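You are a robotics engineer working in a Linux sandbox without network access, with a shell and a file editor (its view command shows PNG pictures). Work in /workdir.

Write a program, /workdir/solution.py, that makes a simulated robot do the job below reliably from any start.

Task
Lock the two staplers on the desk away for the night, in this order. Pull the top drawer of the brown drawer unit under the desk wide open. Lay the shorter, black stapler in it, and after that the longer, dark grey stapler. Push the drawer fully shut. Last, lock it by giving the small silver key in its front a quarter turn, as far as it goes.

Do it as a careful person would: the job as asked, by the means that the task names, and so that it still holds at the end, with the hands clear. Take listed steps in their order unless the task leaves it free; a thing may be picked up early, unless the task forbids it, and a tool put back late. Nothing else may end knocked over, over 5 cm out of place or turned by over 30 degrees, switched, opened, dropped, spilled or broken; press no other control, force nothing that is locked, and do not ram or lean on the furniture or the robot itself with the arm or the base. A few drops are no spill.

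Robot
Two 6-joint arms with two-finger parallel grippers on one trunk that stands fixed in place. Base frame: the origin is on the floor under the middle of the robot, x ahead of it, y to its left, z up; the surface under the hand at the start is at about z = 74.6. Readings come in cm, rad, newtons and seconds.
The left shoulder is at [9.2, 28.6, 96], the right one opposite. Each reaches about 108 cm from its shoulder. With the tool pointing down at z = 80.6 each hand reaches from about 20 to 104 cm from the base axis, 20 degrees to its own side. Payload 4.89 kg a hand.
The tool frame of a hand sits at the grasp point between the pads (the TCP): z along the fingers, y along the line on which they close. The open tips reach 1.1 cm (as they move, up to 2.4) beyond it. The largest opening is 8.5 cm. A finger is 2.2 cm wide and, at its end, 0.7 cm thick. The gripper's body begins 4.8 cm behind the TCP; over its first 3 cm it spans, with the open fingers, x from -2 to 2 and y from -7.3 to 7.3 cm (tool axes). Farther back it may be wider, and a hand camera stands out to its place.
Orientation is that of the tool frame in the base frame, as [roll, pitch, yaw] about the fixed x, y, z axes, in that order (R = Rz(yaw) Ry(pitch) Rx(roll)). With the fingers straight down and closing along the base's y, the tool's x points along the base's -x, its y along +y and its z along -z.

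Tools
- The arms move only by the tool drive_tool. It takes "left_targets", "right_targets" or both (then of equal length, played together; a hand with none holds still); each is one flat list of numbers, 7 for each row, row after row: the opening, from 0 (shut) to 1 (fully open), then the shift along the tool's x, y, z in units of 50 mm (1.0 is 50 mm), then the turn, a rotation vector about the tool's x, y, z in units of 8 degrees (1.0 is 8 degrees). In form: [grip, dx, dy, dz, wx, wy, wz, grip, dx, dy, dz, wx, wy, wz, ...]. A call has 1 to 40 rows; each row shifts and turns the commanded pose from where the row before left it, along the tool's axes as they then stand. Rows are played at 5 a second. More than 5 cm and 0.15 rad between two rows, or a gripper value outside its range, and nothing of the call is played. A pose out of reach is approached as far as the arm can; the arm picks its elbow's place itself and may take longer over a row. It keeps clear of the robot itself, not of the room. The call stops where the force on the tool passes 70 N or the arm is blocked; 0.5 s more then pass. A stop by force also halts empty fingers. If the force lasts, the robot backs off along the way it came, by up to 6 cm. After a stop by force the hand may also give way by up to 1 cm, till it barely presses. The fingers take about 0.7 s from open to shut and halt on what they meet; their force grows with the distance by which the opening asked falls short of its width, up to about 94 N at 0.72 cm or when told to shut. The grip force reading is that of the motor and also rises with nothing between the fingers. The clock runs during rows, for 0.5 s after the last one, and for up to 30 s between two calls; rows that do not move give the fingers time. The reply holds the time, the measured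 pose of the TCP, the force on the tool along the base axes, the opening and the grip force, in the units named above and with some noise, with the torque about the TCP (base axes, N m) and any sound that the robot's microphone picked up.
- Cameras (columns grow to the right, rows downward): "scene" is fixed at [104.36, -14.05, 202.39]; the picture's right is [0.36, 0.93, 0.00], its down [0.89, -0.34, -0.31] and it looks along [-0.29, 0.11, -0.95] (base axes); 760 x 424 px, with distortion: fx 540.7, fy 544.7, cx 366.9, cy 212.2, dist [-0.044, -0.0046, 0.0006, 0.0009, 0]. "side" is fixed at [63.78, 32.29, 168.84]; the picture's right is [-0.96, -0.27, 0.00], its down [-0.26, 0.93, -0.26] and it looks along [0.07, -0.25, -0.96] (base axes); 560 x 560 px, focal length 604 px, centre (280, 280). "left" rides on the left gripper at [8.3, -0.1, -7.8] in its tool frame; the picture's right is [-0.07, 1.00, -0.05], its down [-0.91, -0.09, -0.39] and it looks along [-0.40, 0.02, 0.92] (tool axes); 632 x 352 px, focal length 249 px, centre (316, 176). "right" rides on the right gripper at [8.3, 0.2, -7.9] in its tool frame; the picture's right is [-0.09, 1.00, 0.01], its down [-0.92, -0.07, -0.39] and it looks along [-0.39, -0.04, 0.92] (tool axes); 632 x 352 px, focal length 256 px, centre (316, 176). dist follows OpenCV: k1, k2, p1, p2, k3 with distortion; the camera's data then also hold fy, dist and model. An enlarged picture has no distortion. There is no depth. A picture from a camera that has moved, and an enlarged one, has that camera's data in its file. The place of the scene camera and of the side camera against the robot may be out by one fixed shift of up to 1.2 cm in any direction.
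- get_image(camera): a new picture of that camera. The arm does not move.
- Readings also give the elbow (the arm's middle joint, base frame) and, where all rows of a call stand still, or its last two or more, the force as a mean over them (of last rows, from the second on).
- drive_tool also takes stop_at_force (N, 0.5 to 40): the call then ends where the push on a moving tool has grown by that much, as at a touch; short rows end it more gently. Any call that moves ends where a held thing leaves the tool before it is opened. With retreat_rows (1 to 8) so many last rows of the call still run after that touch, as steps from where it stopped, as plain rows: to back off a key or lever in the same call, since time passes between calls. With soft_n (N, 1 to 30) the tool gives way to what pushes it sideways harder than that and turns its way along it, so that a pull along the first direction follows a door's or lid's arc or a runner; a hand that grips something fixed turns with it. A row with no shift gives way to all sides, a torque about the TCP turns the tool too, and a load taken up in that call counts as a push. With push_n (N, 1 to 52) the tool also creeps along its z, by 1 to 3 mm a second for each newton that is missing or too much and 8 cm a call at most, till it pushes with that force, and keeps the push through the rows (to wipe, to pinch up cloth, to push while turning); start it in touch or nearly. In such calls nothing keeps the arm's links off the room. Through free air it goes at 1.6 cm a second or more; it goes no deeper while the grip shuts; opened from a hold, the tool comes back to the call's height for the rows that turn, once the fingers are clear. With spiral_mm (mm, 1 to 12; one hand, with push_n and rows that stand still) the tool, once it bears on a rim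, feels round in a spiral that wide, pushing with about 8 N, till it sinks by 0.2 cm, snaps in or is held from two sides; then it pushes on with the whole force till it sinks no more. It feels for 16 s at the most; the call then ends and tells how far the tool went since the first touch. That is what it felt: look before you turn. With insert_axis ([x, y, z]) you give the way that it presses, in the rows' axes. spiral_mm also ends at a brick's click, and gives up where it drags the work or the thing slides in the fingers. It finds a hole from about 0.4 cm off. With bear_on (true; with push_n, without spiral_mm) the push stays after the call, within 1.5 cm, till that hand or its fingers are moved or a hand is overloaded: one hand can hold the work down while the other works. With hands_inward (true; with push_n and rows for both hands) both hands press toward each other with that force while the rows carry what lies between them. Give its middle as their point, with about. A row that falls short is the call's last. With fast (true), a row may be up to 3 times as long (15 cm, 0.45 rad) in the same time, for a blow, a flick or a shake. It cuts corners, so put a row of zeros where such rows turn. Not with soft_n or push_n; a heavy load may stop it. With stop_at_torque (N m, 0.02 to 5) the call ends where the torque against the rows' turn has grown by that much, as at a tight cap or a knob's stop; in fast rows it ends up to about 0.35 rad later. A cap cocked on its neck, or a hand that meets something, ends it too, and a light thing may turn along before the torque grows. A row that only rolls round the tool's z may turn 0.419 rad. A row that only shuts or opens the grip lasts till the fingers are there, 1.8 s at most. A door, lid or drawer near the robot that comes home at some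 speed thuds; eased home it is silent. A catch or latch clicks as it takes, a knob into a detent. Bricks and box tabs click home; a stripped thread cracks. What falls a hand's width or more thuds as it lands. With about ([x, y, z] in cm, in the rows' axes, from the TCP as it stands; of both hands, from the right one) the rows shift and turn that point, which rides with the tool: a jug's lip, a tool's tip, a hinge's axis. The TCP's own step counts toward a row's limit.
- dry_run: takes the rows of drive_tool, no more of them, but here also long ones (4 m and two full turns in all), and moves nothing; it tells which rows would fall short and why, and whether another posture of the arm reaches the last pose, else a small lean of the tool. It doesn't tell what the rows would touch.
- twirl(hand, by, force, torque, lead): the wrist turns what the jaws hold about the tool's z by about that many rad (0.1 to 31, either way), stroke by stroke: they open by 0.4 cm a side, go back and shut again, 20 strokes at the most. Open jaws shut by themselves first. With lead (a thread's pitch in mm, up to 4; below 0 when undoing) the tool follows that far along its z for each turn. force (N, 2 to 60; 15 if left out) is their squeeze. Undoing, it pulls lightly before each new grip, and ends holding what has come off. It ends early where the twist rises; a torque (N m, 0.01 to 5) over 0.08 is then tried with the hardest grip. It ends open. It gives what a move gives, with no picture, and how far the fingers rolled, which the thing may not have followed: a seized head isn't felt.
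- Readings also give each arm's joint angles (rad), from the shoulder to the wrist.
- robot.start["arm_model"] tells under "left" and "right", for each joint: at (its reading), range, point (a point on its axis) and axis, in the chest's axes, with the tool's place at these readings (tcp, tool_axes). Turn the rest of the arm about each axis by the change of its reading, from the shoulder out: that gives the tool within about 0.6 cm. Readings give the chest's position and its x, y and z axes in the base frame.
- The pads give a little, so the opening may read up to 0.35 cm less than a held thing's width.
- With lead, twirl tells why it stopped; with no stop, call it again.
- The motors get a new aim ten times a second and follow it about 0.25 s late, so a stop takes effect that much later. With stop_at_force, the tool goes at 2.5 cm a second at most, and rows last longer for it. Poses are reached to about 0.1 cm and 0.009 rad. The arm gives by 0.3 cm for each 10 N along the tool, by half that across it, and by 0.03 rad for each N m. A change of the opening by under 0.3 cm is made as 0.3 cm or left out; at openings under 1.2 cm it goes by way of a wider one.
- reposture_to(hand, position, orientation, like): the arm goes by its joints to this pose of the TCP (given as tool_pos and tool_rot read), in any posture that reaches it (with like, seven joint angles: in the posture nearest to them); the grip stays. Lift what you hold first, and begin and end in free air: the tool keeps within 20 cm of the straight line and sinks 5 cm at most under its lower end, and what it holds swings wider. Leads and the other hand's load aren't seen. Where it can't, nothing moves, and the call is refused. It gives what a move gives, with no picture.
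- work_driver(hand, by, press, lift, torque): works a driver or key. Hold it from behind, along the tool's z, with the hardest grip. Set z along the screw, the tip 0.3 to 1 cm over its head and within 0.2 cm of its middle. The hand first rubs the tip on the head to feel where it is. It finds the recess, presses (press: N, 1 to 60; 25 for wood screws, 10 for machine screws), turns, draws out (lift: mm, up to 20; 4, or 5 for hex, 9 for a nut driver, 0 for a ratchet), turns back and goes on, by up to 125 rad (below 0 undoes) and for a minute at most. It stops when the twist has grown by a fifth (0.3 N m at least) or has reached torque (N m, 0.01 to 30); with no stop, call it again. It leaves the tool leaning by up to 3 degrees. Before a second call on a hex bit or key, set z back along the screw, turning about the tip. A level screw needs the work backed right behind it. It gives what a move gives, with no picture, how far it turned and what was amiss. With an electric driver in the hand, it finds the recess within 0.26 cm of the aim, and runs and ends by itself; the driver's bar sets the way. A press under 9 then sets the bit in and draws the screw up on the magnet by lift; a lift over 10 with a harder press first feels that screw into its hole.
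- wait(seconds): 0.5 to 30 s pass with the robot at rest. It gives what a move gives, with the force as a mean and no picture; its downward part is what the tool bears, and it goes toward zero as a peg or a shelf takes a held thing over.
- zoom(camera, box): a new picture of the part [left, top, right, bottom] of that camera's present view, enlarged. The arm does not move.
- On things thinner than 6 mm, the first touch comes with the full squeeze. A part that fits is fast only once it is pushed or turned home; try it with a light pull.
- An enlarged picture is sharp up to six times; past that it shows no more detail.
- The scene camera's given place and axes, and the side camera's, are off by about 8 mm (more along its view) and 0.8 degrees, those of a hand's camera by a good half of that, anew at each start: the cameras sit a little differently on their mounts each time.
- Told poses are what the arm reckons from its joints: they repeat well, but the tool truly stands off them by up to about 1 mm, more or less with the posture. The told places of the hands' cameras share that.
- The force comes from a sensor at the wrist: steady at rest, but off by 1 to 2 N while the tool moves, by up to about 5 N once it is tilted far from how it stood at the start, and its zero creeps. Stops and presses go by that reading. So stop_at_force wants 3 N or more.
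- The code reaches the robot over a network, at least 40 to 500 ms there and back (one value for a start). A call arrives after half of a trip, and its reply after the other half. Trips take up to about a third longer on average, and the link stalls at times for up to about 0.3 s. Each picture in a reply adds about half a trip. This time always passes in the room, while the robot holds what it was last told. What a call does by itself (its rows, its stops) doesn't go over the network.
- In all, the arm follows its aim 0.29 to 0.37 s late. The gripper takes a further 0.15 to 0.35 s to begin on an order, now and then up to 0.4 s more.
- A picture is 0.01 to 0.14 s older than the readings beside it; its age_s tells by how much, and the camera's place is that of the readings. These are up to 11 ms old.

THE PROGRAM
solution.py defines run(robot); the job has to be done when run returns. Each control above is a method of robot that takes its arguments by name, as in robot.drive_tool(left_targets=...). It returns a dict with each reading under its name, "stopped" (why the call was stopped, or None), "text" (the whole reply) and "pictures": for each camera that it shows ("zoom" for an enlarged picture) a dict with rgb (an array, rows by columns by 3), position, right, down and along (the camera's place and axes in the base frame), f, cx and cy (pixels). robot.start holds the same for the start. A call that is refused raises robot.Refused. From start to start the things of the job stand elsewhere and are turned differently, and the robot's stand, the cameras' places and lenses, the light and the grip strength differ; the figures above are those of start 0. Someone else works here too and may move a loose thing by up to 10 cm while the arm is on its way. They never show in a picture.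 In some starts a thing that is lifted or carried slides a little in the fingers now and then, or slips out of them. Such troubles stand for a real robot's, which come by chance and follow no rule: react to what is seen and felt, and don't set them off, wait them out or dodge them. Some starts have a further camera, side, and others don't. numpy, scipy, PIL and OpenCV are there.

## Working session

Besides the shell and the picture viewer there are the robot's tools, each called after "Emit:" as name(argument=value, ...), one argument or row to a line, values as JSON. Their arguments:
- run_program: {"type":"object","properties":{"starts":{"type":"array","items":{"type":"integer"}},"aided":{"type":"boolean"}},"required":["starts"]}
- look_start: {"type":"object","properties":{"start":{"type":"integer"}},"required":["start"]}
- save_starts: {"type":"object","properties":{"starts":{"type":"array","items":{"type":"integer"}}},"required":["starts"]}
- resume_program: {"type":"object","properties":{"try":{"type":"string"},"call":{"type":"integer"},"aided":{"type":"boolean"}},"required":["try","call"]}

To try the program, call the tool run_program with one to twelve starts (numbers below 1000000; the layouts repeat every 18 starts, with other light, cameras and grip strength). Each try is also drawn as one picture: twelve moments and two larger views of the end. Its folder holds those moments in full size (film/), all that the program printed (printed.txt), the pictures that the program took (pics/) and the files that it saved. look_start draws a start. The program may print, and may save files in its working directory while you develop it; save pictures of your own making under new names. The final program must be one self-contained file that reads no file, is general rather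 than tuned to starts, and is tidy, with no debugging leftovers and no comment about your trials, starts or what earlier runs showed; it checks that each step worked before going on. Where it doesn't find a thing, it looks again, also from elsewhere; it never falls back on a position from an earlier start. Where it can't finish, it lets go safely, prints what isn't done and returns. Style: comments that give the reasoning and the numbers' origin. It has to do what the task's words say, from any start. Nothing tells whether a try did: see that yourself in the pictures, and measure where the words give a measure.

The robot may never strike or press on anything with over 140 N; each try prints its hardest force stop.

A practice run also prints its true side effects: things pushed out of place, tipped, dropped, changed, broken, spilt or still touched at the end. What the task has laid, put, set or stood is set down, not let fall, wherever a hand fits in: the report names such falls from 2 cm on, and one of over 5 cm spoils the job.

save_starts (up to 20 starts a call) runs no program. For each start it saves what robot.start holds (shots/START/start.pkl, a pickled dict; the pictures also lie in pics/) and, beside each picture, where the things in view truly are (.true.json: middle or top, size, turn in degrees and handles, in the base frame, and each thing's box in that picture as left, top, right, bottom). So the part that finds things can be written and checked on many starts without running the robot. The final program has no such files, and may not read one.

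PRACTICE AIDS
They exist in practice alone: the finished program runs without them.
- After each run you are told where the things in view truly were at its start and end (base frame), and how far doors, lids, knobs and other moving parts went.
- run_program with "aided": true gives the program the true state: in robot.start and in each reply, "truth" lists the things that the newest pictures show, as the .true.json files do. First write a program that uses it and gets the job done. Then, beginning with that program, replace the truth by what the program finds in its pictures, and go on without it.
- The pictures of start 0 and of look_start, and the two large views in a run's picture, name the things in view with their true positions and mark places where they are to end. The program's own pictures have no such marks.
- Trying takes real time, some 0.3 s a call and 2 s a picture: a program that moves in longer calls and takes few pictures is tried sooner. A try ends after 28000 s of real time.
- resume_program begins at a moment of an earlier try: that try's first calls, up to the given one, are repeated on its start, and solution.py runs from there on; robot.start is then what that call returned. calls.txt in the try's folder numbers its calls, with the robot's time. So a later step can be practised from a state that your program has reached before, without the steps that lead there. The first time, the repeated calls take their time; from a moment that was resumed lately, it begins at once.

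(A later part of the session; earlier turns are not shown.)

View /workdir/dev/final_check_sheet5.png

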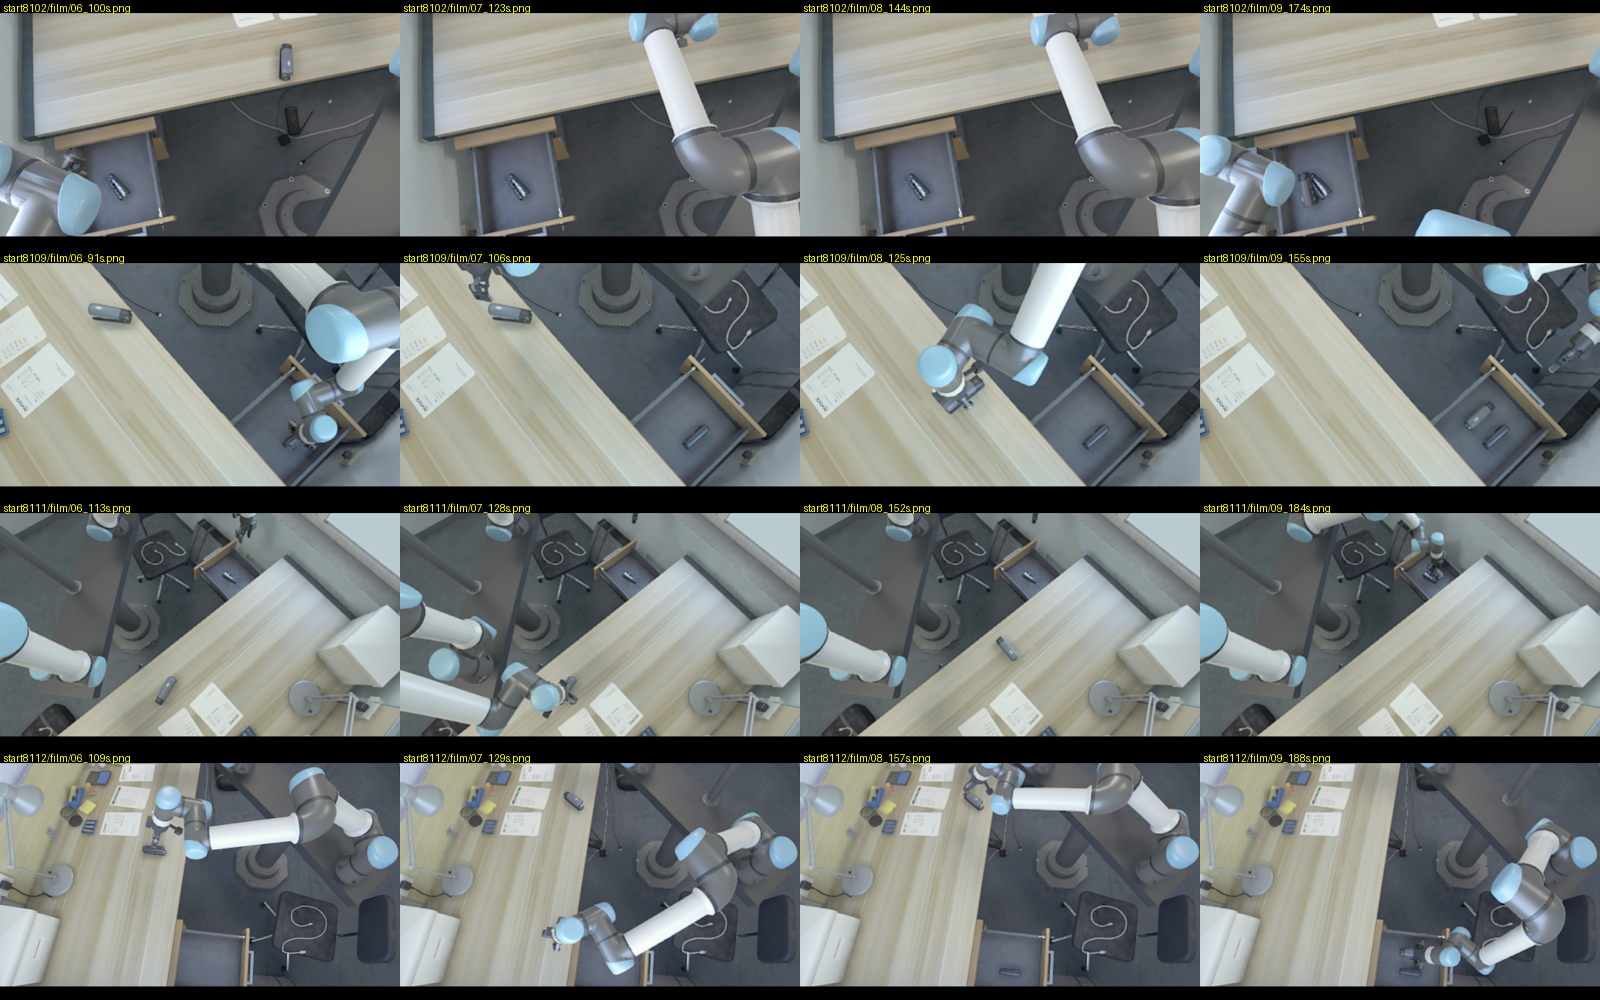

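```bash
cd /workdir; cp solution.py dev/solution_v30.py; ls dev dev/src; wc -l dev/src/*; cat dev/build.py; sed -n 1,330p solution.py
```

```text
dev:
build.py
cal.py
cal2.py
chair.py
col.py
common.py
e1.py
e2.py
e3.py
e_mv.py
e_tip.py
ed.py
final_check_sheet.png
final_check_sheet2.png
final_check_sheet3.png
final_check_sheet4.png
final_check_sheet5.png
k1.py
lg.sh
lib0.py
m_left_a.png
m_left_b.png
m_right.png
m_right_a.png
m_right_b.png
m_scene_a.png
m_scene_b.png
m_side_a.png
m_side_b.png
mont.py
o1.py
o2.py
p1.py
p2.py
p3.py
p4.py
p5.py
p6.py
rec.py
room.png
room.py
room2.png
room2.py
s1.png
s65.png
sh.py
sheet.png
sheet.py
sol.py
solution_v30.py
src
src_v1
summ.py
summ2.py
t1.py
t2.py
t3.py
t78.py
t_all.py
t_conf.py
t_dr.py
t_edge.py
t_hov.py
t_mask.py
t_mv.py
t_plan.py
t_stap.py
t_stap2.py
t_syn.py
tri.py
why.py
xlib.py

dev/src:
a_head.py
b_arm.py
c_view.py
d_unit.py
e_stapler.py
f_room.py
g_body.py
h_drawer.py
i_stow.py
z_run.py
  165 dev/src/a_head.py
  142 dev/src/b_arm.py
   91 dev/src/c_view.py
  188 dev/src/d_unit.py
  225 dev/src/e_stapler.py
  105 dev/src/f_room.py
   92 dev/src/g_body.py
  234 dev/src/h_drawer.py
  358 dev/src/i_stow.py
   26 dev/src/z_run.py
 1626 total
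import glob,sys
src=''.join(open(f).read() for f in sorted(glob.glob('/workdir/dev/src/*.py')))
open('/workdir/dev/sol.py','w').write(src)
if len(sys.argv)>1:
    extra='' if sys.argv[1]=='final' else ''.join(open('/workdir/dev/'+f).read() for f in sys.argv[1:])
    open('/workdir/solution.py','w').write(src+extra)
"""Lock the two staplers away in the top drawer of the unit under the desk.

The desk's front edge is found in the first pictures. The left hand's camera
then finds the drawer unit under it, and a model of the unit is fitted to
several views. The left hand pulls the drawer out to its stop, lays in the
black and then the grey stapler, pushes the drawer home and turns the key. A
stapler beyond its reach is first brought along the desk by the right hand.
Every move is planned beforehand on a model of the arms and the furniture.

Lengths are in cm, angles in rad, forces in N. "Unit axes" have their origin in
the middle of the shut top drawer's handle bar: x points out of the front, y to
the right of someone who faces the front, z up.
"""

from contextlib import contextmanager
from dataclasses import dataclass, replace
from itertools import product

import cv2
import numpy as np
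from scipy.ndimage import map_coordinates
from scipy.optimize import least_squares
from scipy.spatial.transform import Rotation

X, Y, Z = np.eye(3)
DEG = np.pi / 180

# The furniture's build in unit axes, measured in close pictures and by touch.
HANDLE_HEIGHT = 55.6      # over the floor; a first guess, the fit sets the height
HANDLE_PITCH = 15.0       # from one drawer's handle down to the next
HANDLE_HALF = 8.2         # half the bar's length
BAR_HALF = 0.6            # half the side of the square bar and of its legs
FRONT_X = -2.6            # face of the shut drawers
FRONT_THICK = 1.6
FRONT_LEFT, FRONT_RIGHT = -20.75, 19.4
FRONT_TOP, FRONT_JOINT, FRONT_FOOT = 3.6, -11.3, -50.2   # joint: under the top drawer
UNIT_TOP = 6.8
TRAVEL = 35.0             # length of the drawer's runners
INSIDE_HALF = 14.0        # half the drawer's inner width
DRAWER_FLOOR = -8.7
LOCK = np.array([-2.6, 14.8, 2.13])   # middle of the round lock plate's face
LOCK_RADIUS = 1.02
BOW_OUT = 2.35            # from the lock plate to the middle of the key's flat bow
DESK_TOP = 19.3
DESK_EDGE = -4.5          # x of the desk's front edge
DESK_END = -21.0          # y of its left end
DESK_BACK = -56.0         # behind this x stand the lamp, a box and other tall things

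# The gripper, from the robot's description.
OPEN = 8.5
FINGER_HALF, FINGER_THICK = 1.1, 0.7


class Trouble(Exception):
    """A step did not work; the text says what was seen or felt."""


# ---------------------------------------------------------------- geometry

def normed(v):
    return v / np.linalg.norm(v, axis=-1, keepdims=True)


def wrap(angle):
    return (angle + np.pi) % (2 * np.pi) - np.pi


def heading(v):
    return np.arctan2(v[1], v[0])


def spin(axis, angle):
    return Rotation.from_rotvec(axis * angle).as_matrix()


def pointing(z, x):
    """Axes with z as given and x as near to the given x as can be."""
    x = normed(x - z * (z @ x))
    return np.stack([x, np.cross(z, x), z], axis=1)


class Pose:
    """A place p and axes R (as columns)."""

    def __init__(self, p=(0, 0, 0), R=np.eye(3)):
        self.p, self.R = np.array(p, float), R

    def __matmul__(self, other):
        return Pose(self.out(other.p), self.R @ other.R)

    def inverse(self):
        return Pose(-self.p @ self.R, self.R.T)

    def out(self, points):
        return np.asarray(points) @ self.R.T + self.p

    def into(self, points):
        return (np.asarray(points) - self.p) @ self.R

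    def shifted(self, by):
        return Pose(self.p + by, self.R)

    def back(self, by):
        return self.shifted(-by * self.R[:, 2])

    def turned(self, axis, angle, about):
        turn = spin(axis, angle)
        return Pose(about + turn @ (self.p - about), turn @ self.R)

    def turn_to(self, other):
        """The rotation vector, in this pose's axes, that leads to the other's axes."""
        return Rotation.from_matrix(self.R.T @ other.R).as_rotvec()


def line(corners, step=2.0, turn=0.1):
    """Poses along straight legs through the corners, at most step and turn apart."""
    poses = [corners[0]]
    for a, b in zip(corners, corners[1:]):
        twist = a.turn_to(b)
        count = int(max(np.linalg.norm(b.p - a.p) / step, np.linalg.norm(twist) / turn)) + 1
        shares = np.arange(1, count + 1)[:, None] / count
        turns = Rotation.from_rotvec(shares * twist).as_matrix()
        poses += [Pose(a.p + s * (b.p - a.p), a.R @ R) for s, R in zip(shares, turns)]
    return poses


class Box:
    """A box from corner lo to corner hi in the axes of a pose."""

    def __init__(self, lo, hi, pose=Pose()):
        self.lo, self.hi, self.pose = np.array(lo, float), np.array(hi, float), pose

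    def distance(self, points):
        """Distance to the surface; below zero inside."""
        local = self.pose.into(points)
        over = np.maximum(self.lo - local, local - self.hi)
        return np.linalg.norm(np.maximum(over, 0), axis=-1) + np.minimum(over.max(-1), 0)

    def on_ray(self, eye, points):
        """Whether the rays from the eye through the points meet the box."""
        eye = self.pose.into(eye)
        rays = self.pose.into(points) - eye + 1e-9
        a, b = (self.lo - eye) / rays, (self.hi - eye) / rays
        return np.minimum(a, b).max(-1) < np.maximum(a, b).min(-1)

    def outline(self, eye, spacing):
        """Points on the outline seen from the eye, with the way along it and the way out."""
        middle, half = (self.lo + self.hi) / 2, (self.hi - self.lo) / 2
        eye = self.pose.into(eye) - middle
        rows = []
        for k, si, sj in product(range(3), (-1, 1), (-1, 1)):
            i, j = (k + 1) % 3, (k + 2) % 3
            # An edge is on the outline where just one of its two faces is seen.
            if (si * eye[i] > half[i]) == (sj * eye[j] > half[j]):
                continue
            along, foot = np.eye(3)[k], np.zeros(3)
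            foot[i], foot[j] = si * half[i], sj * half[j]
            outward = normed(np.cross(along, foot - eye))
            outward *= np.sign(outward @ foot)
            count = max(1, round(2 * half[k] / spacing))
            for share in (2 * np.arange(count) + 1) / count - 1:
                rows.append([self.pose.out(middle + foot + share * half[k] * along),
                             self.pose.R @ along, self.pose.R @ outward])
        return np.array(rows).reshape(-1, 3, 3)


# ---------------------------------------------------------------- the arms

JOINTS = [0, 1, 3, 4, 5, 6]   # the third of the seven readings belongs to no joint
SINGULAR = 0.25               # with the fifth joint nearer to zero, rows would whirl the wrist


def tip_reach(width):
    """How far the fingertips stand beyond the TCP: they swing from 1.1 open to 2.4 shut."""
    return 2.4 - 1.3 * (width / OPEN) ** 3


class Arm:
    """Closed-form kinematics of one arm, and its shape as a set of balls.

    The sizes come from the robot's arm model. The right arm mirrors the left in
    y. A tool pose has two postures, told apart by the sign of the fifth joint
    ("wrist" +1 or -1); near zero between them the wrist is singular.
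    """

    FOREARM, WRIST, HAND = 14, 23, 35   # where these parts begin in the list of balls

    def __init__(self, start, side):
        model = start["arm_model"][side]
        points, axes = np.array(model["point"])[JOINTS], np.array(model["axis"])[JOINTS]
        self.side = side
        self.mirror = np.array([1, 1 if side == "left" else -1, 1])
        self.low, self.high = np.array(model["range"])[JOINTS].T
        self.shoulder = points[0] + start["chest position"]
        self.upper = np.linalg.norm(np.cross(points[2] - points[1], axes[1]))
        self.fore = np.linalg.norm(np.cross(points[3] - points[2], axes[1]))
        self.offset = abs((points[4] - points[0]) @ axes[1])
        self.neck = abs((points[5] - points[4]) @ axes[4])
        self.hand = abs((model["tcp"] - points[4]) @ axes[5])
        self.read(start)
        self.asked = min(self.width, OPEN)   # the opening that the rows ask for
        picture = start["pictures"][side]
        self.eye = self.tool.into(picture["position"])
        self.gaze = np.array(picture["along"]) @ self.tool.R

    def read(self, reply):
        axes = Rotation.from_euler("xyz", reply[f"{self.side}_tool_rot"]).as_matrix()
        self.tool = Pose(reply[f"{self.side}_tool_pos"], axes)
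        self.q = np.array(reply[f"{self.side}_joint angles"])[JOINTS]
        self.width = reply[f"{self.side}_width"]

    def chain(self, q):
        """For rows of joint angles: the joints' places, two of their axes, and the tool."""
        q = np.atleast_2d(q).T[:, :, None]
        ahead = np.cos(q[0]) * X - np.sin(q[0]) * Y
        across = np.cross(Z, ahead)

        def leaning(angle):
            return np.sin(angle) * ahead + np.cos(angle) * Z

        pitch = q[1] + q[2] - q[3]
        neck = leaning(pitch + np.pi / 2)
        z = -np.sin(q[4]) * leaning(pitch) - np.cos(q[4]) * across
        x = np.sin(q[5]) * np.cross(z, neck) - np.cos(q[5]) * neck
        links = [self.upper * leaning(q[1]), self.fore * leaning(q[1] + q[2]),
                 -self.offset * across, self.neck * neck, self.hand * z]
        places = self.shoulder + np.cumsum(links, axis=0) * self.mirror
        x, z = x * self.mirror, z * self.mirror
        axes = np.stack([x, np.cross(z, x), z], axis=-1)
        return places, across * self.mirror, neck * self.mirror, axes

    def poses(self, q):
        places, _, _, axes = self.chain(q)
        return [Pose(p, R) for p, R in zip(places[-1], axes)]

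    def solve(self, poses, wrist=1):
        """Joint angles that follow closely spaced poses smoothly, or None."""
        x, z = (np.array([pose.R[:, k] for pose in poses]) * self.mirror for k in (0, 2))
        centre = ([pose.p for pose in poses] - self.shoulder) * self.mirror - self.hand * z
        radius = np.hypot(centre[:, 0], centre[:, 1])
        if radius.min() < self.offset + 4:   # closer in, the shoulder is singular
            return None
        pan = heading(centre.T) + np.arcsin(self.offset / radius)
        ahead = np.outer(np.cos(pan), X) + np.outer(np.sin(pan), Y)
        across = np.cross(Z, ahead)
        neck = wrist * normed(np.cross(z, across) + 1e-9)
        end = centre - self.neck * neck
        far, high = (end * ahead).sum(1), end[:, 2]
        bend = (far**2 + high**2 - self.upper**2 - self.fore**2) / (2 * self.upper * self.fore)
        elbow = np.arccos(np.clip(bend, -1, 1))
        lift = np.arctan2(far, high) - np.arctan2(self.fore * np.sin(elbow),
                                                  self.upper + self.fore * np.cos(elbow))
        pitch = np.arctan2(-neck[:, 2], (neck * ahead).sum(1))
        swing = wrist * np.arccos(np.clip(-(z * across).sum(1), -1, 1))
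        roll = np.arctan2((x * np.cross(z, neck)).sum(1), -(x * neck).sum(1))
        middle = (self.low + self.high) / 2
        q = middle + wrap(np.stack([-pan, lift, elbow, lift + elbow - pitch, swing, roll], 1) - middle)
        jumps = np.abs(np.diff(q, axis=0)).max(initial=0) > 0.6
        return None if jumps or self.leeway(q) < 0 else q

    def leeway(self, q):
        """The least angle left before a joint's stop, a straight elbow or the singular wrist."""
        q = np.atleast_2d(q)
        stops = np.minimum(q - self.low, self.high - q).min()
        return min(stops - 0.06, q[:, 2].min() - 0.25, np.abs(q[:, 4]).min() - SINGULAR)

    def link_balls(self, q):
        """Centres (posture, ball, xyz) and radii of balls along the links.

        The tubes' radii and the upper arm's offset are read from pictures of the arm.
        """
        (elbow, first, second, third, tcp), across, neck, axes = self.chain(q)
        z = axes[:, :, 2]
        tubes = [(self.shoulder + 0 * across, self.shoulder - 17 * across, 7.0, 3),
                 (self.shoulder - 13.8 * across, elbow - 13.8 * across, 6.0, 8),
                 (elbow - 16 * across, elbow - across, 6.2, 3),
                 (elbow, first, 4.5, 9),
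                 (first + 2 * across, second, 4.8, 4),
                 (second - 2 * neck, third, 4.8, 4),
                 (third - 2 * z, tcp - 15 * z, 4.8, 4)]
        centres = [a + s * (b - a) for a, b, _, n in tubes for s in np.linspace(0, 1, n)]
        return np.stack(centres, 1), np.array([r for _, _, r, n in tubes for _ in range(n)])

    def hand_balls(self, q, width):
        """The same for the gripper's body, its camera and the fingers at an opening."""
        half, tip = width / 2, tip_reach(width)
        balls = [(*(self.eye - 1.5 * self.gaze), 2.6), (5.5, 0, -11, 1.8)]
        for s in (-1, 1):
            balls += [(0, s * 2.2, -11.3, 4.0), (0, s * 1.4, -7.6, 2.8)]
            for x in (-1, 1):
                balls += [(x, s * (half / 2 + 3.6), -6.6, 1.7), (x, s * (half + 1.3), tip - 5.6, 1.4)]
                balls += [(0.6 * x, s * (half + 0.7 * r), tip - depth, r)
                          for depth, r in ((0.5, 0.55), (1.5, 0.75), (2.6, 0.9), (3.9, 1.0))]
        balls = np.array(balls)
        places, _, _, axes = self.chain(q)
        return places[-1][:, None] + balls[:, :3] @ axes.transpose(0, 2, 1), balls[:, 3]

    def balls(self, q, width):
        """All the arm's balls, from the shoulder out."""
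        links, hand = self.link_balls(q), self.hand_balls(q, width)
        return np.hstack([links[0], hand[0]]), np.hstack([links[1], hand[1]])

    def standing(self):
        """Its balls as it stands now."""
        centres, radii = self.balls(self.q, self.width)
        return centres[0], radii


# ---------------------------------------------------------------- pictures

class View:
    """A picture with its camera and with the arms that may hide things in it."""

    def __init__(self, picture, arms):
        self.rgb = picture["rgb"].astype(np.float32)
        axes = np.stack([picture[k] for k in ("right", "down", "along")], axis=1)
        self.told = self.camera = Pose(picture["position"], axes)
        self.focal = np.array([picture["f"], picture.get("fy") or picture["f"]])
        self.centre = np.array([picture["cx"], picture["cy"]]) - 0.5   # as an array index
        self.dist = picture.get("dist")
        self.balls = [ball for arm in arms for ball in zip(*arm.standing())]

    def correct(self, mount):
        """Apply the camera's error on its mount: a shift and a turn in its own axes."""
        self.camera = self.told @ Pose(mount[:3], spin(mount[3:], 1))

    def pixels(self, points):
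        local = self.camera.into(points)
        depth = np.maximum(local[..., 2], 1e-3)
        x, y = local[..., 0] / depth, local[..., 1] / depth
```

```bash
cd /workdir; grep -n "^class \|^def \|^# ------" solution.py
```

```text
54:class Trouble(Exception):
58:# ---------------------------------------------------------------- geometry
60:def normed(v):
64:def wrap(angle):
68:def heading(v):
72:def spin(axis, angle):
76:def pointing(z, x):
82:class Pose:
115:def line(corners, step=2.0, turn=0.1):
127:class Box:
167:# ---------------------------------------------------------------- the arms
173:def tip_reach(width):
178:class Arm:
309:# ---------------------------------------------------------------- pictures
311:class View:
366:def sample(image, pixels):
370:def find_desk_edge(views):
400:# ---------------------------------------------------------------- the drawer unit
402:def handle_boxes(out, z):
410:class DrawerUnit:
588:# ---------------------------------------------------------------- the staplers
591:class Kind:
619:class Stapler:
656:class DeskMap:
773:def score(stapler):
778:def likeliest(sightings):
793:def things_in_drawer(view, unit):
813:# ---------------------------------------------------------------- planning
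815:class Room:
918:# ---------------------------------------------------------------- moving and looking
920:class Body:
1010:# ---------------------------------------------------------------- the drawer and its key
1012:class DrawerWork:
1245:# ---------------------------------------------------------------- carrying the staplers
1248:class Transfer:
1275:class StaplerWork:
1602:# ---------------------------------------------------------------- the job
1604:def run(robot):
```

```bash
cd /workdir; sed -n 330,369p solution.py; sed -n 410,450p solution.py; sed -n 588,812p solution.py
```

```text
        x, y = local[..., 0] / depth, local[..., 1] / depth
        if self.dist is not None:
            k1, k2, p1, p2, k3 = self.dist
            x, y = np.clip(x, -1.2, 1.2), np.clip(y, -1.2, 1.2)
            r2 = np.minimum(x * x + y * y, 1.2)   # far outside the picture the series folds back
            gain = 1 + r2 * (k1 + r2 * (k2 + r2 * k3))
            x, y = (x * gain + 2 * p1 * x * y + p2 * (r2 + 2 * x * x),
                    y * gain + 2 * p2 * x * y + p1 * (r2 + 2 * y * y))
        return np.stack([x, y], axis=-1) * self.focal + self.centre

    def shows(self, points):
        """Which points lie in the picture and are not hidden by an arm or a finger."""
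        pixels = self.pixels(points)
        seen = ((pixels > 2) & (pixels < np.array(self.rgb.shape[1::-1]) - 3)).all(-1)
        rays = points[seen] - self.camera.p
        lengths = np.linalg.norm(rays, axis=-1)
        free = np.ones(len(rays), bool)
        for centre, radius in self.balls:
            offset = centre - self.camera.p
            far = np.linalg.norm(offset)
            radius = radius + 0.7 + 0.015 * far   # the camera's place and axes are a little off
            if far > radius + 1.5:                # nearer balls are the camera's own housing
                free &= (rays @ offset < lengths * np.sqrt(far**2 - radius**2)) | (lengths < far)
        seen[seen] = free
        return seen

    def warmth(self, blur):
        """Red against blue: about 0.2 on the brown fronts, below 0 on metal, floor and wall."""
        rgb = cv2.GaussianBlur(self.rgb, (0, 0), blur)
        return (rgb[..., 0] - rgb[..., 2]) / (rgb[..., 0] + rgb[..., 2] + 10)

    def woodness(self):
        """High on the pale desk and on paper, low on what is dark or bluish grey."""
        return self.rgb[..., 0] - 0.5 * self.rgb[..., 2]


def sample(image, pixels):
    return map_coordinates(image, [pixels[..., 1], pixels[..., 0]], order=1, mode="nearest")


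class DrawerUnit:
    """Where the unit stands, fitted to all the left hand's views of it.

    The model's outlines (fronts, handles, lock plate) are drawn to the steps
    between brown and not brown in the pictures. The hand is turned differently
    from view to view, so the same fit also gives the camera's error on its
    mount, which is too large for the key if left in.
    """

    def __init__(self, origin, yaw):
        self.origin, self.yaw = np.array(origin, float), yaw
        self.size = 1.0                  # against the measures above
        self.lock_shift = np.zeros(3)
        self.mount = np.zeros(6)
        self.openings = [0.0]            # how far the top drawer stood out, rest after rest
        self.views = []                  # (view, warmth, index of its opening)

    @property
    def frame(self):
        return Pose(self.origin, spin(Z, self.yaw))

    @property
    def opening(self):
        return self.openings[-1]

    @property
    def lock(self):
        return self.frame.out(self.size * LOCK + self.lock_shift + self.opening * X)

    def search(self, view):
        """Slide a coarse pattern of the front along the desk's edge; True if it is there."""
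        heights = -HANDLE_PITCH * np.arange(3)
        groups = [[(FRONT_X, y, z) for y in (-18, -15, -12, 12, 15, 18) for z in range(-44, 0, 6)]
                  + [(FRONT_X, y, z + 2) for y in (-4, 0, 4) for z in heights],
                  [(0, y, z) for y in np.linspace(-7.5, 7.5, 7) for z in heights],
                  [(FRONT_X, y, z) for y in (-23, 23) for z in range(-44, 0, 6)]]
        frame, warmth = self.frame, view.warmth(1.2)
        shifts = np.mgrid[-5:5.1:0.5, -60:101:1.5, -1.5:1.6:1.0].reshape(3, -1).T
        origins = frame.out(shifts)
        best, found = 0.12, None   # under half of the step from brown to metal or floor
        for yaw in self.yaw + np.array([-2, 0, 2]) * DEG:
# ---------------------------------------------------------------- the staplers

@dataclass(frozen=True)
class Kind:
    """A stapler's build, measured in close pictures; x runs from its middle to its nose."""
    name: str
    grip: float      # what the opening reads with the lever's sides between the pads
    heel: float      # what it reads with base and lever between them, at the hinge
    hinge: float     # x of the hinge
    upright: tuple   # corners of its convex hull as (x, half the width, height)
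    lying: tuple     # the same when it lies on either side

    @property
    def size(self):
        """Half the length, half the width, and the height."""
        return np.abs(self.upright).max(0)


BLACK = Kind("black stapler", grip=3.15, heel=4.1, hinge=-4.7,
             upright=((-5.7, 1.6, 0), (4.8, 1.7, 0), (5.7, 1.0, 0.5),
                      (-5.4, 1.45, 4.0), (4.5, 1.4, 5.2), (5.5, 0.9, 4.8)),
             lying=((-5.7, 1.9, 0), (5.0, 2.6, 0.3), (5.7, 2.4, 1.7),
                    (-5.7, 1.7, 3.2), (-4.2, 2.05, 3.0), (5.0, 2.6, 3.0)))
GREY = Kind("grey stapler", grip=3.88, heel=4.35, hinge=-5.7,
            upright=((-6.7, 2.0, 0), (5.8, 2.1, 0), (6.8, 1.2, 0.5), (-6.9, 1.7, 3.4),
                     (-4.0, 1.7, 4.8), (4.8, 1.6, 5.7), (5.7, 1.95, 4.8)),
            lying=((-6.9, 1.9, 0), (5.6, 2.85, 0.3), (6.6, 2.7, 2.0),
                   (-6.9, 1.7, 3.8), (-4.0, 2.35, 3.6), (5.6, 2.85, 3.6)))


@dataclass
class Stapler:
    kind: Kind
    place: np.ndarray     # the point of the desk under its middle
    yaw: float
    lying: bool = False   # on its side, as after a fall
    score: float = 0.0
    view: View = None     # in which it was seen
    fresh: bool = True    # seen in the newest pictures
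    looks: int = 0        # how often a hand that hovered over it has seen it here

    @property
    def pose(self):
        """Level axes at its place, with x toward its nose."""
        return Pose(self.place, spin(Z, self.yaw))

    def hull(self):
        """Its hull's corners in the axes of its pose."""
        half = np.array(self.kind.lying if self.lying else self.kind.upright)
        return np.vstack([half, half * (1, -1, 1)])

    def box(self):
        return Box(self.hull().min(0), self.hull().max(0), self.pose)

    def footprint(self):
        """Points about a centimetre apart all through it, 2 cm over the ground."""
        long, wide, _ = self.kind.size - 0.5
        return self.pose.out(np.mgrid[-long:long:12j, -wide:wide:4j, 2:3].reshape(3, -1).T)

    def gap_to(self, points):
        return self.box().distance(points).min(initial=np.inf)

    def shift_to(self, other):
        """How far its ends lie from those of another sighting, whichever is the nose."""
        ends = [s.pose.out(np.outer((-1, 1), self.kind.size[0] * X)) for s in (self, other)]
        return min(np.linalg.norm(ends[0] - ends[1][::way], axis=1).max() for way in (1, -1))


class DeskMap:
    """One view's dark shapes on the desk, seen from above, and the staplers among them."""

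    CELL = 0.2
    HEIGHT = 2.7   # of the map's plane over the desk: half a stapler, for the least parallax

    def __init__(self, view, frame):
        self.view, self.frame = view, frame
        self.corner = np.array([DESK_BACK - 5, DESK_END + 6, DESK_TOP + self.HEIGHT])
        self.eye = frame.into(view.camera.p) - self.corner
        x, y = np.mgrid[:DESK_EDGE + 3 - self.corner[0]:self.CELL, :140:self.CELL]
        grid = frame.out(np.stack([x, y, 0 * x], axis=-1) + self.corner)
        self.unhidden, pixels = view.shows(grid), view.pixels(grid)
        wood, warmth = (cv2.GaussianBlur(sample(image, pixels), (0, 0), 0.7)
                        for image in (view.woodness(), view.warmth(1.0)))
        # The bare desk's level is what is left when all smaller than a stapler is closed over.
        bare_wood, bare_warmth = (self.morph(cv2.medianBlur(image, 5), cv2.MORPH_CLOSE, 14)
                                  for image in (wood, warmth))
        # Where a stapler mirrors the window it is less dark, but bluish.
        self.dark = wood < np.where(warmth < bare_warmth - 0.12, 0.65, 0.47) * np.maximum(bare_wood, 50)
        self.seen = self.unhidden & ~self.floor(x + self.corner[0], y)
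        # Highlights and the open jaw leave holes in the shapes; pens and print are thinner than a stapler.
        shapes = self.morph((self.dark & self.seen).astype(np.uint8), cv2.MORPH_CLOSE, 2.4)
        self.shapes = (self.morph(shapes, cv2.MORPH_OPEN, 1.2) > 0) & self.seen

    def floor(self, x, y):
        """The cells beyond the desk's edge, which a far camera's error shifts by some cm."""
        most, floor, darkness = 0, x > x.max(), self.unhidden * np.where(self.dark, 1, -1)
        for slope in np.arange(-3, 3.1, 0.5) * DEG:
            rows = np.maximum((x - DESK_EDGE + 8 + slope * (y - 70)) / self.CELL, 0).astype(int)
            beyond = np.cumsum(np.bincount(rows.ravel(), darkness.ravel())[:0:-1])[::-1]
            if beyond.max() > most:
                most, floor = beyond.max(), rows > max(beyond.argmax() - 2, 0)
        return floor

    def morph(self, image, operation, size):
        return cv2.morphologyEx(image, operation, np.ones([round(size / self.CELL) | 1] * 2, np.uint8))

    def covers(self, stapler):
        """Whether the view would show the stapler if it stood there."""
        return self.view.shows(stapler.pose.out(stapler.hull())).mean() > 0.85

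    def confirms(self, stapler):
        """Whether its footprint is mostly dark: a check that also holds in close, slanting views."""
        cells = (self.frame.into(stapler.footprint()) - self.corner)[:, :2] / self.CELL
        dark, shown = (map_coordinates(mask, cells.T, order=0) for mask in (self.dark, self.unhidden))
        return dark[shown].sum() >= 0.72 * shown.sum()   # highlights take up to a fifth

    def jaw_at_nose(self, stapler):
        """Whether a lying one is the right way round: the jaw has twice the solid tail's contrast or more."""
        long, wide, _ = stapler.kind.size
        x, y = np.mgrid[long - 2.5:long - 0.5:7j, -1:1:15j]
        ends = [np.stack([end * x, y, np.full_like(x, 1.3 * wide)], axis=-1) for end in (1, -1)]
        nose, tail = np.abs(np.diff(sample(self.view.rgb[..., 1], self.view.pixels(stapler.pose.out(ends)))))
        return nose.mean() > tail.mean()

    def scored(self, stapler):
        """The stapler with its score: the overlap over the union of its outline and the dark."""
        points = self.frame.into(stapler.pose.out(stapler.hull())) - self.corner
        rays = points - self.eye
        cells = (self.eye - rays * self.eye[2] / np.minimum(rays[:, 2:], -1))[:, :2] / self.CELL
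        lo = np.clip(cells.min(0) - 6, 0, self.dark.shape).astype(int)
        hi = np.clip(cells.max(0) + 7, 0, self.dark.shape).astype(int)
        if (hi - lo).min() < 5:
            return replace(stapler, score=0.0)
        outline = cv2.convexHull((16 * (cells - lo)[:, ::-1]).astype(np.int32))
        zones = np.zeros(hi - lo, np.uint8)
        cv2.polylines(zones, [outline], True, 1, thickness=10, shift=4)   # a rim of 1 cm
        cv2.fillConvexPoly(zones, outline, 2, shift=4)
        window = np.s_[lo[0]:hi[0], lo[1]:hi[1]]
        _, rim, overlap = np.bincount(zones[self.shapes[window]], minlength=3)
        shown = np.count_nonzero(zones[self.seen[window]] == 2)
        # Hidden cells count half against it, so that a glimpse does not pass for a stapler.
        whole = cv2.contourArea(outline) / 16**2 + 5 * cv2.arcLength(outline, True) / 16 + np.pi * 5**2
        hidden = max(whole - np.count_nonzero(zones[self.unhidden[window]]), 0)
        overhang = np.count_nonzero(zones[self.unhidden[window]] == 2) - shown   # against the dark floor
        union = shown + rim + hidden / 2 + overhang / 4 + 1
        return replace(stapler, score=overlap / union, view=self.view)

    def refined(self, stapler):
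        """Climb to the best score nearby, in ever smaller steps."""
        best = self.scored(stapler)
        for step in (0.8, 0.4, 0.2, 0.1):
            while True:
                axes = best.pose.R
                nearby = [replace(best, place=best.place + axes @ (dx, dy, 0), yaw=best.yaw + turn / 5)
                          for dx, dy, turn in step * np.vstack([np.eye(3), -np.eye(3)])]
                rival = max(map(self.scored, nearby), key=score)
                if rival.score <= best.score:
                    break
                best = rival
        return best

    def candidates(self, kind):
        """The best few fits of one kind to each dark shape of about the right size."""
        count, labels, stats, _ = cv2.connectedComponentsWithStats(self.shapes.astype(np.uint8))
        found = []
        for label in range(1, count):
            if not 20 < stats[label, cv2.CC_STAT_AREA] * self.CELL**2 < 300:   # half of one to both
                continue
            core = self.morph((labels == label).astype(np.uint8), cv2.MORPH_ERODE, 1.2)
            seeds = [self.scored(Stapler(kind, self.frame.out(self.corner + (*xy, -self.HEIGHT)), yaw))
                     for xy in np.argwhere(core[::6, ::6]) * 6 * self.CELL
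                     for yaw in np.arange(0, 180, 20) * DEG]
            for _ in range(3):
                seeds = [seed for seed in seeds if seed.score > 0.45]
                if not seeds:
                    break
                top = max(seeds, key=score)
                seeds = [seed for seed in seeds if seed.shift_to(top) > 4]
                top = self.refined(top)
                found += [self.refined(replace(top, yaw=top.yaw + flip, lying=lying))
                          for flip in (0, np.pi) for lying in (False, True)]
        return [stapler for stapler in found if self.frame.into(stapler.place)[0] > DESK_BACK + 3
                and (not stapler.lying or self.jaw_at_nose(stapler))]


def score(stapler):
    """A sighting's merit. A stapler stands upright unless the picture clearly says otherwise."""
    return stapler.score - 0.05 * stapler.lying


def likeliest(sightings):
    """The sightings that explain the pictures best: one of each kind at most, not in one place."""
    def clash(a, b):
        # Two far cameras, each off by up to 3.5 cm, may show one stapler at two places.
        return a.gap_to(b.footprint()) < -0.7 or (a.view is not b.view and a.shift_to(b) < 7)

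    def worth(choice):
        if len(choice) == 2 and clash(*choice):
            return -1
        return sum(score(stapler) - 0.65 for stapler in choice)   # in full view they score 0.8 to 0.95

    choices = product(*([None] + [s for s in sightings if s.kind is kind] for kind in (BLACK, GREY)))
    return max(([stapler for stapler in choice if stapler] for choice in choices), key=worth)


def things_in_drawer(view, unit):
    """Points, a centimetre apart, of all that lies in the open drawer.

    Its floor is as dark as the staplers but quite plain, so they show by their edges.
    """
    cell, inside = 0.2, INSIDE_HALF - 1
    x, y = np.mgrid[FRONT_X - 6:unit.opening + FRONT_X - FRONT_THICK - 1:cell, -inside:inside:cell]
    floor = np.stack([x, y, np.full_like(x, DRAWER_FLOOR + 1)], axis=-1)
    # A point is seen if its ray comes in clear of the drawer's rim and of the unit's top.
    eye = unit.frame.into(view.camera.p)
    rim = floor + (eye - floor) * (FRONT_TOP - DRAWER_FLOOR) / (eye[2] - DRAWER_FLOOR)
    seen = (np.abs(rim[..., 1]) < inside) & (rim[..., 0] > FRONT_X + 0.8) & (rim[..., 0] < x.max())
    points = unit.frame.out(floor)
    shade = cv2.GaussianBlur(sample(view.rgb.mean(-1), view.pixels(points)), (0, 0), 1)
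    edges = np.hypot(*np.gradient(shade)) > 0.05 * np.median(shade)
    things = (edges & seen & view.shows(points)).astype(np.uint8)
    for operation, size in ((cv2.MORPH_CLOSE, 17), (cv2.MORPH_OPEN, 9)):   # 3.4 and 1.8 cm
        things = cv2.morphologyEx(things, operation, np.ones((size, size), np.uint8), borderValue=0)
    return points[::5, ::5][things[::5, ::5] > 0]
```

```bash
cd /workdir; sed -n 813,1009p solution.py; sed -n 1245,1301p solution.py; sed -n 1602,1630p solution.py
```

```text
# ---------------------------------------------------------------- planning

class Room:
    """What the arms must keep clear of, and ways through it."""

    # Generous boxes round what the pictures show beside the unit, in unit axes.
    FURNITURE = [Box((-90, -30, -56), (DESK_EDGE, 220, DESK_TOP)),           # desk
                 Box((-90, -30, 0), (DESK_BACK, 170, DESK_TOP + 14)),        # its back row of things
                 Box((-90, -30, 0), (DESK_BACK - 2, 62, 68)),                # lamp and file box
                 Box((DESK_BACK, 112, 0), (-27, 170, DESK_TOP + 12)),        # scales
                 Box((DESK_BACK, 168, 0), (DESK_EDGE, 220, 55)),             # carton
                 Box((-60, FRONT_LEFT, -56), (FRONT_X, FRONT_RIGHT, UNIT_TOP)),
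                 Box((FRONT_X, -HANDLE_HALF, -31), (BAR_HALF, HANDLE_HALF, -14)),   # lower handles
                 Box((-90, -60, -56), (200, -32, 200)),                      # wall
                 Box((34, -33, -56), (84, -10, -16)),                        # suitcase
                 Box((46, 3, -56), (94, 50, -8)),                            # chair
                 Box((84, 3, -56), (100, 42, 29))]                           # its back
    # The shut top drawer: front, sides, bottom, the lock's barrel, the key's shaft, the handle.
    DRAWER = [Box((FRONT_X - FRONT_THICK, FRONT_LEFT, FRONT_JOINT), (FRONT_X, FRONT_RIGHT, FRONT_TOP)),
              Box((-45, -INSIDE_HALF - 2, FRONT_JOINT), (FRONT_X, -INSIDE_HALF, 1.5)),
              Box((-45, INSIDE_HALF, FRONT_JOINT), (FRONT_X, INSIDE_HALF + 2, 1.5)),
              Box((-45, -INSIDE_HALF, FRONT_JOINT), (FRONT_X, INSIDE_HALF, DRAWER_FLOOR)),
              Box(LOCK - (7, 1, 1), LOCK + (0, 1, 1)),
              Box(LOCK - 0.2, LOCK + (BOW_OUT + 1.2, 0.2, 0.2)),
              *handle_boxes(0, 0)]
    # The robot's crossbar, column and mast, in base axes.
    STAND = [Box((-14, -56, 73), (16, 56, 80)), Box((-10, -10, 0), (10, 10, 73)),
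             Box((-13, -5, 80), (-3, 5, 200))]

    def __init__(self, arms):
        self.arms = arms
        self.unit = None
        self.staplers = {}   # those on the desk, by kind, as last seen
        self.random = np.random.default_rng(0)

    def gaps(self, arm, q, width, openings=None, held=None, moved=None):
        """Free distance round each ball (posture, ball), less a margin of 0.3 of its radius.

        The drawer may be given an opening for each posture, one kind of stapler
        may be held, or one stapler thought of as standing elsewhere.
        """
        centres, radii = arm.balls(q, width)
        local = self.unit.frame.into(centres)
        slid = local - np.reshape(self.unit.opening if openings is None else openings, (-1, 1, 1)) * X
        staplers = self.staplers | ({moved.kind: moved} if moved else {})
        things = [stapler.box() for kind, stapler in staplers.items() if kind is not held]
        gaps = np.min([box.distance(points)
                       for boxes, points in ((self.FURNITURE, local), (self.DRAWER, slid),
                                             (self.STAND + things, centres))
                       for box in boxes], axis=0)

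        def keep_from(first, others, sizes):
            apart = np.linalg.norm(centres[:, first:, None] - others[:, None], axis=-1) - sizes
            gaps[:, first:] = np.minimum(gaps[:, first:], apart.min(-1))

        others, sizes = next(other for other in self.arms if other is not arm).standing()
        big = sizes > 1.5   # the wider margin to the other arm covers its fingers
        keep_from(0, others[None, big], sizes[big] + 6)
        keep_from(arm.WRIST, centres[:, :arm.FOREARM], radii[:arm.FOREARM] + 2)
        keep_from(arm.HAND, centres[:, arm.FOREARM:arm.WRIST], radii[arm.FOREARM:arm.WRIST] + 2)
        return gaps - 1.3 * radii

    def follow(self, arm, poses, width, wrist=1, **state):
        """Joint angles along the poses, or None if out of reach or too near to anything."""
        q = arm.solve(poses, wrist)
        return q if q is not None and self.gaps(arm, q, width, **state).min() >= 0 else None

    def route(self, arm, goal):
        """Postures from the present one to the goal, joined by free lines in joint space.

        Where the straight line is blocked, random branches grow from both ends till they meet.
        """
        ends = np.array([arm.q, goal])
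        # In passing, each ball keeps 2 cm more than its margin, unless it has less at an end.
        wanted = np.minimum(self.gaps(arm, ends, arm.width).min(0) - 0.2, 2)

        def free(a, b):
            q = np.linspace(a, b, int(np.abs(b - a).max() / 0.05) + 2)
            gaps = self.gaps(arm, q, arm.width)
            centres = arm.chain(q)[0][3] - arm.shoulder
            # The robot steers the wrist through its singular place itself, so leave more room there.
            return ((gaps >= wanted).all() and (gaps[np.abs(q[:, 4]) < SINGULAR, arm.HAND:] > 6).all()
                    and np.hypot(*centres.T[:2]).min() > arm.offset + 3)

        if free(*ends):
            return list(ends)
        trees = [[[end]] for end in ends]
        for turn in range(600):
            tree, other = trees[turn % 2], trees[1 - turn % 2]
            branch = tree[int(len(tree) * self.random.random() ** 2)]
            q = branch[-1] + self.random.random() * (0.6 * (other[0][0] - branch[-1])
                                                     + self.random.normal(0, 0.4, 6))
            if arm.leeway(q) < 0 or not free(branch[-1], q):
                continue
            tree.append(branch + [q])
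            nearest = min(other, key=lambda path: np.linalg.norm(path[-1] - q))
            if free(q, nearest[-1]):
                path = (tree[-1] + nearest[::-1])[::1 - 2 * (turn % 2)]
                for k in range(len(path) - 2, 0, -1):
                    if free(path[k - 1], path[k + 1]):
                        del path[k]
                return path
        raise Trouble(f"the {arm.side} arm finds no free way")


# ---------------------------------------------------------------- moving and looking

class Body:
    """The robot's controls in terms of poses."""

    def __init__(self, robot):
        self.robot, self.reply = robot, robot.start
        self.arms = [Arm(robot.start, side) for side in ("left", "right")]
        self.room = Room(self.arms)

    def call(self, control, **arguments):
        try:
            return getattr(self.robot, control)(**arguments)
        except self.robot.Refused as refusal:
            raise Trouble(f"{control} was refused: {refusal}") from refusal

    def command(self, control, **arguments):
        """Run a control that moves; gives why it stopped, or None."""
        self.reply = self.call(control, **arguments)
        for arm in self.arms:
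            arm.read(self.reply)
        return self.reply["stopped"]

    def view(self, camera):
        return View(self.call("get_image", camera=camera)["pictures"][camera], self.arms)

    def close_up(self, camera, view, point, half):
        """An enlarged picture of what lies within half (cm) of a point of the present view."""
        size = half * view.focal[0] / view.camera.into(point)[2]
        box = np.clip(view.pixels(point) + [[-size], [size]], 0, view.rgb.shape[1::-1])
        reply = self.call("zoom", camera=camera, box=box.astype(int).ravel().tolist())
        return View(reply["pictures"]["zoom"], self.arms)

    def play(self, arm, poses, **options):
        """Drive through the poses, one to a row; the first is where the tool stands."""
        rows = np.array([[arm.asked / OPEN, *(a.into(b.p) / 5), *(a.turn_to(b) / (8 * DEG))]
                         for a, b in zip(poses, poses[1:])])
        for k in range(0, len(rows), 40):
            targets = {f"{arm.side}_targets": rows[k:k + 40].ravel().tolist()}
            if stopped := self.command("drive_tool", **targets, **options):
                return stopped
        return None

    def move(self, arm, pose, step=2.5, **options):
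        """Go straight to a pose at step cm a row; gives why it stopped early, or None."""
        return self.play(arm, line([arm.tool, pose], step), **options)

    def reach(self, arm, pose, step=2.5):
        """The same through free air, where it has to arrive."""
        self.arrived(arm, pose, self.move(arm, pose, step))

    def arrived(self, arm, pose, stopped):
        if stopped or np.linalg.norm(arm.tool.p - pose.p) > 1.5:
            raise Trouble(f"the {arm.side} hand did not arrive: {stopped or 'it fell short'}")

    def grip(self, arm, width, rows=1, **options):
        if abs(width - arm.asked) > 0.05:
            arm.asked = width
            self.play(arm, [arm.tool] * (rows + 1), **options)

    def travel(self, arm, goal):
        """Go to a posture by a free way, resting at each corner so as not to cut it."""
        route = self.room.route(arm, goal)
        for corner in route[1:]:
            # As many rows as keep the fastest part of the leg within 4 cm and 0.12 rad a row.
            probe = arm.poses(np.linspace(arm.q, corner, 21))
            pace = max(max(np.linalg.norm(b.p - a.p) / 4, np.linalg.norm(a.turn_to(b)) / 0.12)
                       for a, b in zip(probe, probe[1:]))
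            q = np.linspace(arm.q, corner, int(max(20 * pace, np.abs(corner - arm.q).max() / 0.12)) + 2)
            regular = np.abs(q[:, 4]) >= SINGULAR
            regular[[0, -1]] = True
            rows = np.flatnonzero(regular)
            for k, part in enumerate(np.split(q[rows], np.flatnonzero(np.diff(rows) > 1) + 1)):
                poses = arm.poses(part)
                if k:
                    angles = Rotation.from_matrix(poses[0].R).as_euler("xyz")
                    self.arrived(arm, poses[0], self.command(
                        "reposture_to", hand=arm.side, position=poses[0].p.tolist(),
                        orientation=angles.tolist(), like=np.insert(part[0], 2, 0).tolist()))
                self.arrived(arm, poses[-1], self.play(arm, line([arm.tool, *poses[1:]], 4.8, 0.145)))

    def go(self, arm, poses, wrist=1):
        """Travel to the first of the poses that is free and in reach; False if none is."""
        for pose in poses:
            q = self.room.follow(arm, [pose], arm.width, wrist)
            if q is not None:
                if np.abs(q[0] - arm.q).max() > 0.01:
                    self.travel(arm, q[0])
                return True
        return False


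# ---------------------------------------------------------------- carrying the staplers

@dataclass
class Transfer:
    """How one hand takes a stapler from where it stands to another place."""
    arm: Arm
    stapler: Stapler
    hold: Pose       # the tool in the stapler's axes
    opening: float   # of the fingers on their way down
    vias: tuple = ()
    target: Stapler = None

    @property
    def grip(self):
        return self.stapler.pose @ self.hold

    @property
    def approach(self):
        """The way down: from where the camera sees the whole stapler, to just over it, to the grip."""
        over = self.grip.back(6)
        # Taken by the end away from the camera, it would reach out of the picture.
        away = max(-self.hold.p[0] * np.sign(self.hold.R[0, 0]) - 2, 0)
        return [over.shifted(6 * Z + away * normed(over.R[:, 0] * (1, 1, 0))), over, self.grip]

    def held(self):
        """The stapler where the hand has it now."""
        pose = self.arm.tool @ self.hold.inverse()
        return replace(self.stapler, place=pose.p, yaw=heading(pose.R[:, 0]), looks=0)


class StaplerWork:
    """Finding the staplers and bringing them into the open drawer."""

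    # Ways round the corner between the desk's edge and the drawer's right side, in unit axes.
    # The first keeps 8 cm from the drop to the floor; the others need less reach.
    CORNERS = (((-13, 12), (-6, 3)), ((-11, 13), (-5, 6)), ((-8, 15),), ((-8, 30),))
    # Leaning the hand along the stapler (degrees) lengthens the reach and leaves the pads flat
    # on its sides. Leaning it farther, or across, which rolls the stapler, is the last resort.
    LEANS = (list(product((0, 10, 20, 30), [0])), list(product((0, 10, 20, 30, 40), (0, 12, 24))))

    def __init__(self, body):
        self.body, self.room = body, body.room
        self.left, self.right = body.arms
        self.cameras = list(body.robot.start["pictures"])
        self.lifted, self.stowed = set(), set()
        self.contents = np.zeros((0, 3))   # points of what lies in the drawer
        self.surely_grey = None            # a sighting that the fingers have shown not to be the black one

    @property
    def frame(self):
        return self.room.unit.frame

    def others(self, stapler):
        """Points of the other stapler, if that is on the desk."""
        return np.reshape([s.footprint() for s in self.room.staplers.values() if s.kind is not stapler.kind],
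                          (-1, 3))

# ---------------------------------------------------------------- the job

def run(robot):
    body = Body(robot)
    drawer, staplers = DrawerWork(body), StaplerWork(body)
    # Each step checks its own result and ends with the hands free, so it can be tried again.
    steps = [("find the drawer unit", drawer.find, 3),
             ("look over the desk", staplers.survey, 2),
             ("pull the top drawer open", drawer.open, 4),
             ("lay in the black stapler", lambda: staplers.stow(BLACK), 3),
             ("lay in the grey stapler", lambda: staplers.stow(GREY), 3),
             ("push the drawer shut", drawer.shut, 4),
             ("lock it", drawer.lock, 3),
             ("draw the hand back", drawer.leave, 2)]
    for k, (name, step, tries) in enumerate(steps):
        for _ in range(tries):
            try:
                step()
                break
            except Trouble as trouble:
                print(f"Trying to {name}: {trouble}.")
        else:
            print("Not done:", "; ".join(name for name, _, _ in steps[k:]) + ".")
            return
    print("Done: both staplers lie in the top drawer, which is shut and locked.")
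```

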